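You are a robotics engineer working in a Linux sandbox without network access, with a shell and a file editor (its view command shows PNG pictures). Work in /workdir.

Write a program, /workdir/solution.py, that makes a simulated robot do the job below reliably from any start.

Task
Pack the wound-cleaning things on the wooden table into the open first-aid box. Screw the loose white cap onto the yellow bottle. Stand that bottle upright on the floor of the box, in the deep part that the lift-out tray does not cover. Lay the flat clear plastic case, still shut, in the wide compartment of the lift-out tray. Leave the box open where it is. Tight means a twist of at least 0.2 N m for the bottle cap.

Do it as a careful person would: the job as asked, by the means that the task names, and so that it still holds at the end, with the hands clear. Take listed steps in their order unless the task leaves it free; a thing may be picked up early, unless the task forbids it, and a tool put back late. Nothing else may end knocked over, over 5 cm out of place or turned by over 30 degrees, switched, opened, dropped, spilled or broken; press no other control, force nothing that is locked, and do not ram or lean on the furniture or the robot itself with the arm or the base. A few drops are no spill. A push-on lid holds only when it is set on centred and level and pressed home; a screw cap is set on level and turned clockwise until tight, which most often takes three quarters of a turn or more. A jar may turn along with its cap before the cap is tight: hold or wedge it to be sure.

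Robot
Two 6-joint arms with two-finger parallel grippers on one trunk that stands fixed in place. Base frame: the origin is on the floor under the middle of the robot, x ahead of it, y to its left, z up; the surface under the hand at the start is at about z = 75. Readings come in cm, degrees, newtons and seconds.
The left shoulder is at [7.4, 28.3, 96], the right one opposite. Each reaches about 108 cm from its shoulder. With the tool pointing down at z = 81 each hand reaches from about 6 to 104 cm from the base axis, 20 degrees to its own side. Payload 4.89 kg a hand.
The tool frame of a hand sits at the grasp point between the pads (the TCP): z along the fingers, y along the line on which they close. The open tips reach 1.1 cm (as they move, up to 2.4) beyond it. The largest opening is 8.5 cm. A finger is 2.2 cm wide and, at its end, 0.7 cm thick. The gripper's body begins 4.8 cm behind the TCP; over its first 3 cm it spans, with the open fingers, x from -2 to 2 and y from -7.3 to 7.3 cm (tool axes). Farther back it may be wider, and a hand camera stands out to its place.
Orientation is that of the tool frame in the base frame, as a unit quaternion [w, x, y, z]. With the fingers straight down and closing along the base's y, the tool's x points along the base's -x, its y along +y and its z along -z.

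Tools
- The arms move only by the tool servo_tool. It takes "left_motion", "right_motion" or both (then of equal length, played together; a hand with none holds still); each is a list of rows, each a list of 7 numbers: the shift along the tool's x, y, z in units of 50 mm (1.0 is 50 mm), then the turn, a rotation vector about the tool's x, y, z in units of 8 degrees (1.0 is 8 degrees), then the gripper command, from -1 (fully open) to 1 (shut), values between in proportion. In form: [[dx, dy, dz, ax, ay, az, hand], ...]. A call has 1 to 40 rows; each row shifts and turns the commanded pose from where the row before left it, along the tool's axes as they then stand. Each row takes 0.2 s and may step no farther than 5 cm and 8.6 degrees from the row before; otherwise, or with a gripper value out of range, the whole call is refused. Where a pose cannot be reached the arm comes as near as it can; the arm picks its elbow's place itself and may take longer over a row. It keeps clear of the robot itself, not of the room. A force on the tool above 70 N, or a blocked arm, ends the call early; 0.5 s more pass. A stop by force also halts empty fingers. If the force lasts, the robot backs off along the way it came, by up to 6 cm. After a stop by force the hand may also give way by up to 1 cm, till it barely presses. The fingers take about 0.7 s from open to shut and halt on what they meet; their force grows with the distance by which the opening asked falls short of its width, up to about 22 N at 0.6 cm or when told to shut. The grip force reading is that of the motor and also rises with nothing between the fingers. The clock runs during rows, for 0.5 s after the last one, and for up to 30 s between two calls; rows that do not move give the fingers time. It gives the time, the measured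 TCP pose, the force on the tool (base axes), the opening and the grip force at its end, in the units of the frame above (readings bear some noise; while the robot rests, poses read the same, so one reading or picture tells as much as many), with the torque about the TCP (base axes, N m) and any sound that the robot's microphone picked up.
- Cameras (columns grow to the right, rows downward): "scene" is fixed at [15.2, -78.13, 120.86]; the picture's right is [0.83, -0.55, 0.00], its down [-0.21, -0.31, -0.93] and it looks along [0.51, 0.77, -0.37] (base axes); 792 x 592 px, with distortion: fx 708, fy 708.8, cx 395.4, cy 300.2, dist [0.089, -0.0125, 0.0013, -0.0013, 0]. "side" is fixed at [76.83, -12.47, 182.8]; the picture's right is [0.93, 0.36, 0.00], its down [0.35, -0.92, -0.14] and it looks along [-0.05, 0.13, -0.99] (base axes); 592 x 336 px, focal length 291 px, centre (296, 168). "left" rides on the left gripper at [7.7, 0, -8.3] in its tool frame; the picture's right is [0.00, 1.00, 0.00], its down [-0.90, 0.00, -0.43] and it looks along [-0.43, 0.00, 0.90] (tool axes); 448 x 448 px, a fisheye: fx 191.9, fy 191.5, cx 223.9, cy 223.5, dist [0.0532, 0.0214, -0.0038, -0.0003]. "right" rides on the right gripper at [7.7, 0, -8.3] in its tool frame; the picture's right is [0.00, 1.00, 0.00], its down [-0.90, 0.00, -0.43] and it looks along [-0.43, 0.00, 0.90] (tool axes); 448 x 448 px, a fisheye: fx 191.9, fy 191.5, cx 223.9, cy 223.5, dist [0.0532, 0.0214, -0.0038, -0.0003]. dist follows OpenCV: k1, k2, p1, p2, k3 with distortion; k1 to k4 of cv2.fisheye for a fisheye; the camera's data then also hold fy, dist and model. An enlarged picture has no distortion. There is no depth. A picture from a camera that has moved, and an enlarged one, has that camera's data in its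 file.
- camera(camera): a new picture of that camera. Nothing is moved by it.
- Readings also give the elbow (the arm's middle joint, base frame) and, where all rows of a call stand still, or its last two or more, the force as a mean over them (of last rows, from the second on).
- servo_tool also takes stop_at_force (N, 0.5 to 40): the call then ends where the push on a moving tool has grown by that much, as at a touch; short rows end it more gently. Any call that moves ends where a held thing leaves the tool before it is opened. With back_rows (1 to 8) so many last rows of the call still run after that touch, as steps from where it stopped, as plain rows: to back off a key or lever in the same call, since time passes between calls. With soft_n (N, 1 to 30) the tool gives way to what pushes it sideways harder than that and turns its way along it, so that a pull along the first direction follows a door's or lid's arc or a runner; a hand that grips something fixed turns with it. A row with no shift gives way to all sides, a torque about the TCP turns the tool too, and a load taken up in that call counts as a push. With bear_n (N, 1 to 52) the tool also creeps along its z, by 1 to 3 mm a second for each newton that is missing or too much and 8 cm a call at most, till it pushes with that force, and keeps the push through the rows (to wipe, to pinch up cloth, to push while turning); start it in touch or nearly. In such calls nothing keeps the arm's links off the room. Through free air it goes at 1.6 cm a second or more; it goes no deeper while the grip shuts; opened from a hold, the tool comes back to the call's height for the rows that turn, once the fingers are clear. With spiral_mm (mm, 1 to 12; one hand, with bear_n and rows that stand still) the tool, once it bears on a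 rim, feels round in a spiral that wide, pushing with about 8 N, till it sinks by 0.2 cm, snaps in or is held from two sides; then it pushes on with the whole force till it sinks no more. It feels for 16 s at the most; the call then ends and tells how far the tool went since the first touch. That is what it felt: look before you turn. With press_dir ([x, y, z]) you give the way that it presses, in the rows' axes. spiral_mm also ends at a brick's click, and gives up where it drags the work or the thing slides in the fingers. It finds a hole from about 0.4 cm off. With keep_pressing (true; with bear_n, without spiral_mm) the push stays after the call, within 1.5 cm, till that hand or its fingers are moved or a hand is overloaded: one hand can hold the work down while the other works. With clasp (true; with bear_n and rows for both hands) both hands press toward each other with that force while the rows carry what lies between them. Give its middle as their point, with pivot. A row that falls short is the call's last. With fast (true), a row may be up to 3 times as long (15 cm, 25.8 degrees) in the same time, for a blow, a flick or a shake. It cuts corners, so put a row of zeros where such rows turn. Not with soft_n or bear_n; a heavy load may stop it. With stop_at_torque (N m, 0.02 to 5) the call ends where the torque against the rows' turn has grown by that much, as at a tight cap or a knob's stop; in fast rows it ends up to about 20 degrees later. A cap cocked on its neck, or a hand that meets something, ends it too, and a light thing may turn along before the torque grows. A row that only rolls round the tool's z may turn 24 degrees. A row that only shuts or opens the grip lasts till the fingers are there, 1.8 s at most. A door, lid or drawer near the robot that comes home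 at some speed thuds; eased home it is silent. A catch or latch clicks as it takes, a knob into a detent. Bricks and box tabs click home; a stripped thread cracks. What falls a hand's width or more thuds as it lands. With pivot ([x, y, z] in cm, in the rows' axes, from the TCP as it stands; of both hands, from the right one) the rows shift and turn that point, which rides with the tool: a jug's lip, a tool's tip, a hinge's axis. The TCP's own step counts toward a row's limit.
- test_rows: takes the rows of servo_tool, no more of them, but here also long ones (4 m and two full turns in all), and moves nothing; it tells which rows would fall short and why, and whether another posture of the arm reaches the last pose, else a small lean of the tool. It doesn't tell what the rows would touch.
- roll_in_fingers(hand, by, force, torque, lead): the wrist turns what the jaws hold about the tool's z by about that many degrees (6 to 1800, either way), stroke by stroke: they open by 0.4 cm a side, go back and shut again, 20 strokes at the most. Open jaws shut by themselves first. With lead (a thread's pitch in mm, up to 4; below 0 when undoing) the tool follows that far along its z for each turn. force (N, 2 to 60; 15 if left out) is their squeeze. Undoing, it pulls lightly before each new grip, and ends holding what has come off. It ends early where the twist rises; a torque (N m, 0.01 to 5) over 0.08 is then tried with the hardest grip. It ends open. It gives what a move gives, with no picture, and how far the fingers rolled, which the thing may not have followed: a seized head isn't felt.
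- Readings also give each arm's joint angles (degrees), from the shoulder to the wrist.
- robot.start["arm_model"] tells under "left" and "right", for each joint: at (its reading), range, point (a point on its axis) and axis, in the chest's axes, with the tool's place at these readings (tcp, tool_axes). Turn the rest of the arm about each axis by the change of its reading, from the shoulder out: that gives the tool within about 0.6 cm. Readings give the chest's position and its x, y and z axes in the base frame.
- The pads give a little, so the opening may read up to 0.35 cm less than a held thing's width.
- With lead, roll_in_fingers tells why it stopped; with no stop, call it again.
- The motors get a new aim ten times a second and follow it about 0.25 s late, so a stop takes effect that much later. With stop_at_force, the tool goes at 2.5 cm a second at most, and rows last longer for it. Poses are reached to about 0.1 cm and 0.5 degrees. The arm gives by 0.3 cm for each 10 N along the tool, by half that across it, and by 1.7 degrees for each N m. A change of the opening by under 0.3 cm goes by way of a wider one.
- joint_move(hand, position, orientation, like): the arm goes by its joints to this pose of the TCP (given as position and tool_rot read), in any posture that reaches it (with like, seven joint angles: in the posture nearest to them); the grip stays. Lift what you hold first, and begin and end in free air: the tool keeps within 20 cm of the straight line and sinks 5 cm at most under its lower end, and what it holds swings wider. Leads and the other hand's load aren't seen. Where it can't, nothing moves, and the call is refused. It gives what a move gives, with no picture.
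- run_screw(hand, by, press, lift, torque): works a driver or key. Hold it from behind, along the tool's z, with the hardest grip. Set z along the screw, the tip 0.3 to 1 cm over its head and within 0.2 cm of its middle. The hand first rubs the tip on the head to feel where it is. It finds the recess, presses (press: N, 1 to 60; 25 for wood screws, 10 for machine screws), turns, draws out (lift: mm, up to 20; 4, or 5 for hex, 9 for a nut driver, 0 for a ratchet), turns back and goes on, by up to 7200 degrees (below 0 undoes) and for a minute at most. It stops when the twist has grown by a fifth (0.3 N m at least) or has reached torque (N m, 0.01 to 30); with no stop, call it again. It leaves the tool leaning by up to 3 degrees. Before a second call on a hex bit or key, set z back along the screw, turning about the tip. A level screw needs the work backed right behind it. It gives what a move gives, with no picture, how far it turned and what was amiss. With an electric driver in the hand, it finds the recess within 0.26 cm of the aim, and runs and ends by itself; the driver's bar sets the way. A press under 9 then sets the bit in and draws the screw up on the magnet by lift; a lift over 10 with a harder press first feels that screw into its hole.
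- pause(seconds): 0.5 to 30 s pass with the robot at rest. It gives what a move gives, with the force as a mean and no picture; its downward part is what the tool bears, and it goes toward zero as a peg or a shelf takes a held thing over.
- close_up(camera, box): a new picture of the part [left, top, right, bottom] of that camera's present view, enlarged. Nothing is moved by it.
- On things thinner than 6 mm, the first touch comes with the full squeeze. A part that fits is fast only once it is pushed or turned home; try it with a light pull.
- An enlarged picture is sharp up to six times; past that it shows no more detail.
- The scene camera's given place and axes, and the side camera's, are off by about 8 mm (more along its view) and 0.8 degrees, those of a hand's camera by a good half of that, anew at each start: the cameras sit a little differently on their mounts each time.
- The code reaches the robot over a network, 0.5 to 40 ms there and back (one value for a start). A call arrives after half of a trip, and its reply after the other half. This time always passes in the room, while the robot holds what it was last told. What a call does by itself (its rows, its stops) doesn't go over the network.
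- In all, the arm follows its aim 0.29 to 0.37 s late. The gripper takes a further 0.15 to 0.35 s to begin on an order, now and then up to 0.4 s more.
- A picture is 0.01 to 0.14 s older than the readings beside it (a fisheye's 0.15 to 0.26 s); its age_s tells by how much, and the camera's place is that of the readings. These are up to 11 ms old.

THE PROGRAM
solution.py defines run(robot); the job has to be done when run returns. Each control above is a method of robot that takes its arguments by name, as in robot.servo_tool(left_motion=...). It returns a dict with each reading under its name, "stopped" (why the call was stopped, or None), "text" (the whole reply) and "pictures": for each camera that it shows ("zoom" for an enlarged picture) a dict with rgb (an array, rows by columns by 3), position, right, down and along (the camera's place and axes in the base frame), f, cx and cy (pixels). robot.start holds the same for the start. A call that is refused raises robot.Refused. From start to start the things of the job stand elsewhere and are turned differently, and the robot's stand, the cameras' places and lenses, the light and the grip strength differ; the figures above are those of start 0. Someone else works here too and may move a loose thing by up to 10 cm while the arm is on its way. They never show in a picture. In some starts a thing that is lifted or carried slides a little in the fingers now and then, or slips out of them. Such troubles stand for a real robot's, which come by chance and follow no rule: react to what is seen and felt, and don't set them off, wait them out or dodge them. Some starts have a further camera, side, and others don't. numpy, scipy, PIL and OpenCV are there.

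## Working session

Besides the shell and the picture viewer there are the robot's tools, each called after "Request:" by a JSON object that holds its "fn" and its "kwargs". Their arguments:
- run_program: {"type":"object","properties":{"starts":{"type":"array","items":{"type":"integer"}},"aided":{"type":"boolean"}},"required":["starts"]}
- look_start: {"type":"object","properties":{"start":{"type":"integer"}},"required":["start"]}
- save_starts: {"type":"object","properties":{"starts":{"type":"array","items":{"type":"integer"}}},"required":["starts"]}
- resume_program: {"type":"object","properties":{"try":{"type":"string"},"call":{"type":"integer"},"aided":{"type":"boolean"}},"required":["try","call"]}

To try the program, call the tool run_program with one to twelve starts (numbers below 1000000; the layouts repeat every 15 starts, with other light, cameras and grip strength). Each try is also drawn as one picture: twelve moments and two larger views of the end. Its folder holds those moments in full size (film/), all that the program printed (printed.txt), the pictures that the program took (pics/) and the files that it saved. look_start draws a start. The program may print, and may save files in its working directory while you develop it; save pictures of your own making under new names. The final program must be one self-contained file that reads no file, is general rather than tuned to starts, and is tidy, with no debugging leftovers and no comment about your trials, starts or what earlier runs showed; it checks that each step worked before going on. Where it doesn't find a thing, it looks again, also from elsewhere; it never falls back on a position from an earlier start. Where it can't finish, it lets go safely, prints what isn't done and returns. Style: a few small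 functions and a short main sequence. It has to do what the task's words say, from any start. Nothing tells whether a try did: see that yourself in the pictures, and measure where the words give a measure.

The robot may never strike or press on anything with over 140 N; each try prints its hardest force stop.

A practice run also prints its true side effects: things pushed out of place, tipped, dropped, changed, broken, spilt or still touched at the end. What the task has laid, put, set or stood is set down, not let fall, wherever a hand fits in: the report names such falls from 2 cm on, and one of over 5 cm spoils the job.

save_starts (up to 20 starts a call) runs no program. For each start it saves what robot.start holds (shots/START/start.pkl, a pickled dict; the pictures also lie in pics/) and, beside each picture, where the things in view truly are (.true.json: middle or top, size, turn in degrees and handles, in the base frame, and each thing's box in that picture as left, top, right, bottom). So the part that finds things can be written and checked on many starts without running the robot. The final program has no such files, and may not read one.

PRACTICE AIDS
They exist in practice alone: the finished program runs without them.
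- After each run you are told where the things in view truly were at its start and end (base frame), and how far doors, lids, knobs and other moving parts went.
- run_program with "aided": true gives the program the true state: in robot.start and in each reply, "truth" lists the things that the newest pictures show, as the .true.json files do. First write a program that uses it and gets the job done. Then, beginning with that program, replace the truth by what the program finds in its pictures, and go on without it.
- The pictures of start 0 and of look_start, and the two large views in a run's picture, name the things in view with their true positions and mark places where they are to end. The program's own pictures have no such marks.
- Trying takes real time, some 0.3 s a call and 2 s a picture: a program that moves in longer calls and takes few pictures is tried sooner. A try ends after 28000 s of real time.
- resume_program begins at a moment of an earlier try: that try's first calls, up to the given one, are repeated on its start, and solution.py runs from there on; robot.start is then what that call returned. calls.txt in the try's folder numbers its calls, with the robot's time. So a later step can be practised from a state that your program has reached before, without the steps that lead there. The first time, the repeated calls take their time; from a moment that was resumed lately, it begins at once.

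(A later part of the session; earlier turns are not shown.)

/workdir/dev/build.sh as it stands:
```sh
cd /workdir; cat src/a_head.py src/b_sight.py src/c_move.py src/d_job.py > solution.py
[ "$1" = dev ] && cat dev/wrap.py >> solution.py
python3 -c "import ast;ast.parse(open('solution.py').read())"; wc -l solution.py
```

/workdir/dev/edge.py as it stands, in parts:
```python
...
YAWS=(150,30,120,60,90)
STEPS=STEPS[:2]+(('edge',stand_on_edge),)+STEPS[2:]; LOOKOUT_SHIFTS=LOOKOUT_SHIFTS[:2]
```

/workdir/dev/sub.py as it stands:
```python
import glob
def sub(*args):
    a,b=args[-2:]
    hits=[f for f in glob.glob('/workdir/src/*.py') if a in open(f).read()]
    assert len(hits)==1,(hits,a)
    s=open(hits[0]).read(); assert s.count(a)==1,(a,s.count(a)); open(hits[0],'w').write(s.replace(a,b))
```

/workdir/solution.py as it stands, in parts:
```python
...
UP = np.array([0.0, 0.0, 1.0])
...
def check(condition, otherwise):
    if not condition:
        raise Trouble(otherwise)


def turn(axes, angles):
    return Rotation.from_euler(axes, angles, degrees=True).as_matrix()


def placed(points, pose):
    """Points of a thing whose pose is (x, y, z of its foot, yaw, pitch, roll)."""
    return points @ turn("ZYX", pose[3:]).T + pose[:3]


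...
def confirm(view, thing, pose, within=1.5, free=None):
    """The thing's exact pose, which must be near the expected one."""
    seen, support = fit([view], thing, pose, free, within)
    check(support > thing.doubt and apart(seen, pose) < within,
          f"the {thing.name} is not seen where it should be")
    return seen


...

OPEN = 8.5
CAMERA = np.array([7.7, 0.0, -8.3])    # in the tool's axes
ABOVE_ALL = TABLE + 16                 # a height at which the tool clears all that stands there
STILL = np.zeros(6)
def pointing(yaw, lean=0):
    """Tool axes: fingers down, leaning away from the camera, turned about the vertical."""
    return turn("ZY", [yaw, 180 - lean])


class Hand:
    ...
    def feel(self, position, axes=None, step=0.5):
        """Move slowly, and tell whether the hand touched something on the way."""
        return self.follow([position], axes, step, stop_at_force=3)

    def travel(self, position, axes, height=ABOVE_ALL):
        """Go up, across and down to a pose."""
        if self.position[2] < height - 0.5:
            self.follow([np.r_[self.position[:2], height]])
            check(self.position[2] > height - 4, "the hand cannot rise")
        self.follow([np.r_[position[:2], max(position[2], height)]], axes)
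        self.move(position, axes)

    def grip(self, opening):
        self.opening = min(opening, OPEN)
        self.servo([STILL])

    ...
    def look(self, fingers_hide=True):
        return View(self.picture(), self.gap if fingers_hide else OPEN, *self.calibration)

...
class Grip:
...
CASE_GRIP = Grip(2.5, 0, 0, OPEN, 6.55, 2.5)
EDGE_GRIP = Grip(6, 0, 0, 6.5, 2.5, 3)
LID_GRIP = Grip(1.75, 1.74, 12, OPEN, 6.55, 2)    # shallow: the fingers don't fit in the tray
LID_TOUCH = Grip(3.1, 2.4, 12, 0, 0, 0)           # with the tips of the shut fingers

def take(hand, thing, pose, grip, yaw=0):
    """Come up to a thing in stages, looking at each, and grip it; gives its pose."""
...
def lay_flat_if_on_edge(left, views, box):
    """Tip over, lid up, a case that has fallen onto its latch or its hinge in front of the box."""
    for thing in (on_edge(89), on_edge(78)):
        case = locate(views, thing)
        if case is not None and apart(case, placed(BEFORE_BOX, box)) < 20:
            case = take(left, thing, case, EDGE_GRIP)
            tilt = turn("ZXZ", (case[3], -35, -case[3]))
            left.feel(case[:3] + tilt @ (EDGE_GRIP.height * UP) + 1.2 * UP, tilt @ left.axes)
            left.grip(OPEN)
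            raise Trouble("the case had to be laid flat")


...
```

```bash
cd /workdir; for s in 68 72; do echo == $s; f=runs/036_start$s/log.txt; grep -E -B1 "edge is not|laid flat" $f | grep -v -e '^--' -e TROUBLE | sed -E 's/ T \[[^]]*\] j6 -?[0-9]+//g; s/bottle\[.*cap\[[^c]*//; s/\{[^}]*\}//g' | cut -c1-150;  n=$(grep -n "laid flat" $f | cut -d: -f1); sed -n "$((n-9)),$((n))p" $f | sed -E 's/ T \[[^]]*\] j6 -?[0-9]+//g; s/bottle\[.*cap\[[^c]*//; s/\{[^}]*\}//g' | cut -c1-150; done; echo == 74; f=runs/036_start74/log.txt; n=$(grep -n "slipped" $f | cut -d: -f1);  sed -n "$((n-3)),$((n+1))p" $f | sed -E 's/ T \[[^]]*\] j6 -?[0-9]+//g; s/bottle\[.*cap\[[^c]*//; s/\{[^}]*\}//g' | cut -c1-200
```

```text
== 68
   FIT#77 case on its edge x1 [  70.17   15.49   75.   -122.29    0.      0.  ] sup 0.59 d0.05 case[70.0, 15.6] z75.0 y-122 t89
 732.5 l n1 [70.11 15.42 81.13] yaw58 gap2.95 F [-0.4 -0.1  0.4]   case[69.9, 15.6] z75.0 y-122 t89
   FIT#101 case on its edge x1 [  70.12   15.54   75.   -122.05    0.      0.  ] sup 0.59 d0.07 case[69.9, 15.6] z75.0 y-122 t89
   FIT#112 case on its edge x1 [70.2  15.52 75.   57.83  0.    0.  ] sup 0.61 d0.18 case[69.9, 15.6] z75.0 y-122 t89
   FIT#123 case on its edge x1 [  70.14   15.53   75.   -121.99    0.      0.  ] sup 0.58 d0.07 case[69.9, 15.6] z75.0 y-122 t89
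1038.5 l n1 [69.49 16.15 81.12] yaw58 gap8.51 F [-0.9 -0.3 -0.3]  
1024.6 l n3 [70.   15.58 89.93] yaw59 gap6.53 F [-0.5 -0.2  0.1]  
   FIT#134 case on its edge x1 [70.18 15.52 75.   57.81  0.    0.  ] sup 0.63 d0.16 case[69.9, 15.6] z75.0 y-122 t89
1029.3 l n14 [69.93 15.6  84.07] yaw57 gap6.53 F [-0.2  0.4 -0.7]  
   FIT#135 case on its edge x1 [70.   15.63 75.   58.12  0.    0.  ] sup 0.63 d0.21 case[69.9, 15.6] z75.0 y-122 t89
1033.1 l n9 [70.04 15.78 81.04] yaw58 gap6.53 F [ 0.9 -0.3 -0.5]  
   FIT#136 case on its edge x1 [69.97 15.66 75.   57.82  0.    0.  ] sup 0.68 d0.05 case[69.9, 15.6] z75.0 y-122 t89
1035.8 l n1 [70.04 15.78 81.04] yaw58 gap2.91 F [ 0.2 -0.2  0.1]   case[69.7, 15.8] z75.0 y-122 t89
1037.0 l n9 [69.44 16.23 81.15] yaw58 gap2.91 F [-0.5  0.3 -0.5]  stopped in row 4 (left hand): the force on the tool changed by as much as w case[69.
1038.5 l n1 [69.49 16.15 81.12] yaw58 gap8.51 F [-0.9 -0.3 -0.3]  
TROUBLE the case had to be laid flat
== 72
 698.0 l n1 [74.54 10.29 81.23] yaw59 gap3.19 F [ 1.2 -1.5  3.3]   case[74.4, 10.2] z75.0 y60 t82
 789.8 l n1 [74.47 10.08 81.2 ] yaw58 gap3.25 F [ 0.8 -0.6  4.1]   case[74.5, 10.2] z75.0 y58 t82
 882.6 l n1 [73.92 10.59 81.28] yaw58 gap3.19 F [ 1.4 -1.2  2.9]   case[73.8, 10.6] z75.0 y58 t81
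 975.7 l n1 [73.94 10.55 81.18] yaw57 gap3.23 F [ 2.5 -0.2  3.2]   case[73.8, 10.5] z75.0 y57 t82
1069.2 l n1 [73.15 10.82 81.29] yaw56 gap3.27 F [ 1.2 -1.2  2.5]   case[73.1, 10.9] z75.0 y56 t82
1165.7 l n1 [70.25 12.94 81.04] yaw55 gap8.5 F [-1.1  0.6 -0.1]  
1149.2 l n3 [73.1  11.01 90.11] yaw56 gap6.48 F [0.5 0.3 0.8]  
   FIT#144 case on its edge x1 [73.24 10.95 75.   54.73  0.    0.  ] sup 0.79 d0.12 case[73.0, 11.0] z74.9 y56 t79
1154.2 l n15 [73.2  11.01 83.87] yaw55 gap6.48 F [ 0.2 -0.2 -0.2]  
   FIT#145 case on its edge x1 [73.2  10.9  75.   54.72  0.    0.  ] sup 0.72 d0.06 case[73.0, 11.0] z74.9 y56 t79
1157.9 l n8 [73.32 10.83 80.9 ] yaw55 gap6.48 F [ 0.9 -0.2  1.2]  
   FIT#146 case on its edge x1 [73.15 10.91 75.   54.82  0.    0.  ] sup 0.79 d0.05 case[73.0, 11.0] z74.9 y56 t79
1161.3 l n1 [73.32 10.81 81.09] yaw55 gap2.94 F [-0.7 -0.6  2.7]   case[73.0, 11.0] z75.3 y55 t91
1164.0 l n10 [70.24 12.94 81.03] yaw55 gap2.92 F [ 0.   0.3 -0.1]   case[71.3, 12.2] z75.4 y55 t56
1165.7 l n1 [70.25 12.94 81.04] yaw55 gap8.5 F [-1.1  0.6 -0.1]  
TROUBLE the case had to be laid flat
== 74
 506.4 l n11 [72.78  7.21 94.98] yaw-30 gap2.93 F [-0.3  0.   0.2]   case[76.1, 5.2] z89.6 y150 t78
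 508.2 l n6 [72.59  7.41 83.4 ] yaw-30 gap0.01 F [-0.3  1.3  6.4]   case[75.4, 4.0] z75.0 y150 t89
 508.9 l n30 [72.59  7.4  83.43] yaw-30 gap0.01 F [ 0.2 -0.3  0.9]  stopped in row 1 (left hand): the held thing left the tool; the commanded p case[75.4, 4.0] z75.0 y150 t89
TROUBLE the thing has slipped from the fingers
 510.2 l n1 [72.59  7.4  83.56] yaw-30 gap1.5 F [-0.7  0.6  3.3]  
```

```bash
cd /workdir && python3 - <<'EOF'
exec(open('/workdir/dev/sub.py').read())
sub('''            case = take(left, thing, case, EDGE_GRIP)
            tilt = turn("ZXZ", (case[3], -35, -case[3]))
            left.feel(case[:3] + tilt @ (EDGE_GRIP.height * UP) + 1.2 * UP, tilt @ left.axes)
            left.grip(OPEN)
''','''            case = take(left, replace(thing, doubt=0.4), case, EDGE_GRIP)
            tilt = turn("ZXZ", (case[3], -40, -case[3]))
            left.feel(left.position + UP)
            left.feel(placed(np.array([0, 1, 6]), case), tilt @ left.axes)
            left.grip(EDGE_GRIP.opening)
            left.feel(placed(np.array([0, 7, 7]), case))
''')
sub('''EDGE_GRIP = Grip(6, 0, 0, 6.5, 2.5, 3)''','''EDGE_GRIP = Grip(6, 0, 0, 6.5, 3.05, 3)''')
EOF
sh dev/build.sh dev && sed -i 's/^YAWS=.*/YAWS=(150,30,120,60,90)/; s/LOOKOUT_SHIFTS\[:2\]/LOOKOUT_SHIFTS[:1]/' dev/edge.py && cat dev/edge.py >> solution.py
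```

```text
828 solution.py
```

Request:
{"fn": "run_program", "kwargs": {"starts": [68,72,77], "aided": true}}

```text
start 68: the program ran to its end; ended at 879 s after 486 calls; force stops 0; side effects: aid box lid was changed; aid box latch was changed; picture: runs/037_start68/film.png
truly, at the start (base frame, cm): antiseptic bottle middle [54.5, 19.3, 79.7], turned 174.0 degrees; first-aid box well top [90.6, 8.3, 75.3], turned -89.0 degrees; clear plastic case middle [64.2, -35.2, 76.1], turned 139.0 degrees; wide tray well top [90.3, 21.4, 81.8], turned -89.0 degrees; paper scrap middle [67.8, -13.3, 75.4]; iodine swab sachet middle [67.0, -23.1, 75.8]; alcohol swab sachet middle [67.5, -22.5, 75.2]; long wrapped bandage middle [61.6, -1.6, 76.2]; alcohol swab sachet middle [64.6, -27.3, 75.2]; torn foil wrapper middle [71.2, -6.9, 75.3]; short wrapped bandage middle [77.1, -15.5, 76.3]; clear case lid middle [64.2, -35.2, 77.8], turned to -0.0 degrees (shut 0.0, open 95.0); torn paper sleeve middle [74.1, -3.6, 75.4]; bottle cap middle [90.4, -12.9, 85.7], turned -140.0 degrees; bottle cap middle [62.0, 22.9, 75.9], turned -90.0 degrees; long gauze roll middle [76.9, 34.0, 76.3]
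truly, at the end (base frame, cm): antiseptic bottle middle [93.4, 5.9, 80.0], turned 178.0 degrees; first-aid box well top [95.2, 5.9, 75.3], turned -85.0 degrees; clear plastic case middle [74.0, 8.5, 76.8], turned -174.0 degrees; wide tray well top [94.0, 18.8, 81.7], turned -84.0 degrees; alcohol swab sachet middle [64.6, -27.3, 75.2]; iodine swab sachet middle [67.0, -23.1, 75.8]; alcohol swab sachet middle [67.5, -22.5, 75.2]; long gauze roll middle [76.9, 34.0, 76.3]; paper scrap middle [67.8, -13.3, 75.4]; short gauze roll middle [80.2, 29.2, 76.4]; short wrapped bandage middle [77.1, -15.5, 76.3]; plaster tape roll middle [84.7, 35.0, 76.2], turned 132.0 degrees; plaster tape roll middle [85.4, 30.8, 76.2], turned 132.0 degrees
truly, parts that move: clear case lid turns from 0 (shut) to 95 (open) degrees: -0 at the start, -0 to 0.1 on the way, -0 at the end; red latch turns from 0 (shut) to 70 (open) degrees: 70.1 at the start, 0 to 100 on the way, 0 at the end; first-aid box lid turns from 0 (shut) to 90 (open) degrees: 96.8 at the start, -0 to 96.8 on the way, -0 at the end; red carry handle turns from 0 (shut) to 90 (open) degrees: 0.4 at the start, -0 to 0.5 on the way, -0 at the end
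The cap is tight at 0.33 N m.
Beginning the step again: the case had to be laid flat.
Beginning the step again: the thing has slipped from the fingers.
Beginning the step again: the case is not gripped.
Stopped (too many tries). Not done: laying the case in the tray.

start 72: the program ran to its end; ended at 901 s after 488 calls; force stops 0; side effects: none; picture: runs/037_start72/film.png
truly, at the start (base frame, cm): antiseptic bottle middle [63.2, 2.4, 79.7], turned 1.0 degrees; first-aid box well top [95.6, 3.3, 75.3], turned -89.0 degrees; clear plastic case middle [69.0, -46.3, 76.1], turned -163.0 degrees; wide tray well top [95.3, 16.4, 81.8], turned -89.0 degrees; long wrapped bandage middle [66.6, -6.6, 76.2]; bottle cap middle [67.0, 17.9, 75.9], turned -90.0 degrees; paper scrap middle [72.8, -18.3, 75.4]; iodine swab sachet middle [72.0, -28.1, 75.8]; alcohol swab sachet middle [72.5, -27.5, 75.2]; alcohol swab sachet middle [69.6, -32.3, 75.2]; torn foil wrapper middle [76.2, -11.9, 75.3]
truly, at the end (base frame, cm): antiseptic bottle middle [93.9, 3.3, 80.0], turned 0.0 degrees; first-aid box well top [95.6, 3.3, 75.3], turned -89.0 degrees; clear plastic case middle [94.9, 16.0, 82.9], turned 1.0 degrees; wide tray well top [95.3, 16.3, 81.7], turned -89.0 degrees; alcohol swab sachet middle [69.6, -32.3, 75.2]; iodine swab sachet middle [72.0, -28.1, 75.8]; alcohol swab sachet middle [72.5, -27.5, 75.2]; paper scrap middle [72.8, -18.3, 75.4]; long gauze roll middle [81.9, 29.0, 76.3]; short wrapped bandage middle [82.1, -20.5, 76.3]
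truly, parts that move: clear case lid turns from 0 (shut) to 95 (open) degrees: -0 at the start, -0 to 0.1 on the way, -0 at the end; first-aid box lid turns from 0 (shut) to 90 (open) degrees: 96.8 at the start, 96.8 to 96.8 on the way, 96.8 at the end; red latch turns from 0 (shut) to 70 (open) degrees: 70.1 at the start, 70.1 to 70.1 on the way, 70.1 at the end; red carry handle turns from 0 (shut) to 90 (open) degrees: 0.4 at the start, 0.4 to 0.5 on the way, 0.5 at the end
The cap is tight at 0.33 N m.
Beginning the step again: the case is not seen where it should be.
Beginning the step again: the case had to be laid flat.
The job is done.

start 77: the program ran to its end; ended at 678 s after 364 calls; force stops 0; side effects: none; picture: runs/037_start77/film.png
truly, at the start (base frame, cm): antiseptic bottle middle [66.5, 31.5, 79.7], turned -134.0 degrees; first-aid box well top [90.6, 8.3, 75.3], turned -89.0 degrees; clear plastic case middle [57.7, -15.5, 76.1], turned -83.0 degrees; wide tray well top [90.3, 21.4, 81.8], turned -89.0 degrees; clear case lid middle [57.8, -15.5, 77.8], turned to -0.0 degrees (shut 0.0, open 95.0); bottle cap middle [62.0, 22.9, 75.9], turned -90.0 degrees; long wrapped bandage middle [61.6, -1.6, 76.2]; long gauze roll middle [76.9, 34.0, 76.3]; paper scrap middle [67.8, -13.3, 75.4]; torn foil wrapper middle [71.2, -6.9, 75.3]; short gauze roll middle [80.2, 29.2, 76.4]; torn paper sleeve middle [74.1, -3.6, 75.4]; iodine swab sachet middle [67.0, -23.1, 75.8]; alcohol swab sachet middle [67.5, -22.5, 75.2]; short wrapped bandage middle [77.1, -15.5, 76.3]; plaster tape roll middle [84.7, 35.0, 76.2], turned 132.0 degrees
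truly, at the end (base frame, cm): antiseptic bottle middle [89.8, 8.1, 80.0], turned -130.0 degrees; first-aid box well top [90.6, 8.3, 75.3], turned -89.0 degrees; clear plastic case middle [41.1, -20.3, 76.1], turned -102.0 degrees; wide tray well top [90.3, 21.3, 81.8], turned -89.0 degrees; alcohol swab sachet middle [64.6, -27.3, 75.2]; iodine swab sachet middle [67.0, -23.1, 75.8]; clear case lid middle [41.1, -20.3, 77.8], turned to -0.0 degrees (shut 0.0, open 95.0); alcohol swab sachet middle [67.5, -22.5, 75.2]; long gauze roll middle [76.9, 34.0, 76.3]; paper scrap middle [67.8, -13.3, 75.4]; short gauze roll middle [80.2, 29.2, 76.4]; short wrapped bandage middle [77.1, -15.5, 76.3]; plaster tape roll middle [84.7, 35.0, 76.2], turned 132.0 degrees; plaster tape roll middle [85.4, 30.8, 76.2], turned 132.0 degrees
truly, parts that move: clear case lid turns from 0 (shut) to 95 (open) degrees: -0 at the start, -0 to -0 on the way, -0 at the end; red latch turns from 0 (shut) to 70 (open) degrees: 70.1 at the start, 70.1 to 70.1 on the way, 70.1 at the end; first-aid box lid turns from 0 (shut) to 90 (open) degrees: 96.8 at the start, 96.8 to 96.8 on the way, 96.8 at the end; red carry handle turns from 0 (shut) to 90 (open) degrees: 0.4 at the start, 0.4 to 0.5 on the way, 0.5 at the end
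The cap is tight at 0.33 N m.
Beginning the step again: the thing has slipped from the fingers.
Beginning the step again: the thing has slipped from the fingers.
Beginning the step again: the case is not seen where it should be.
Stopped (too many tries). Not done: edge; laying the case in the tray.
```

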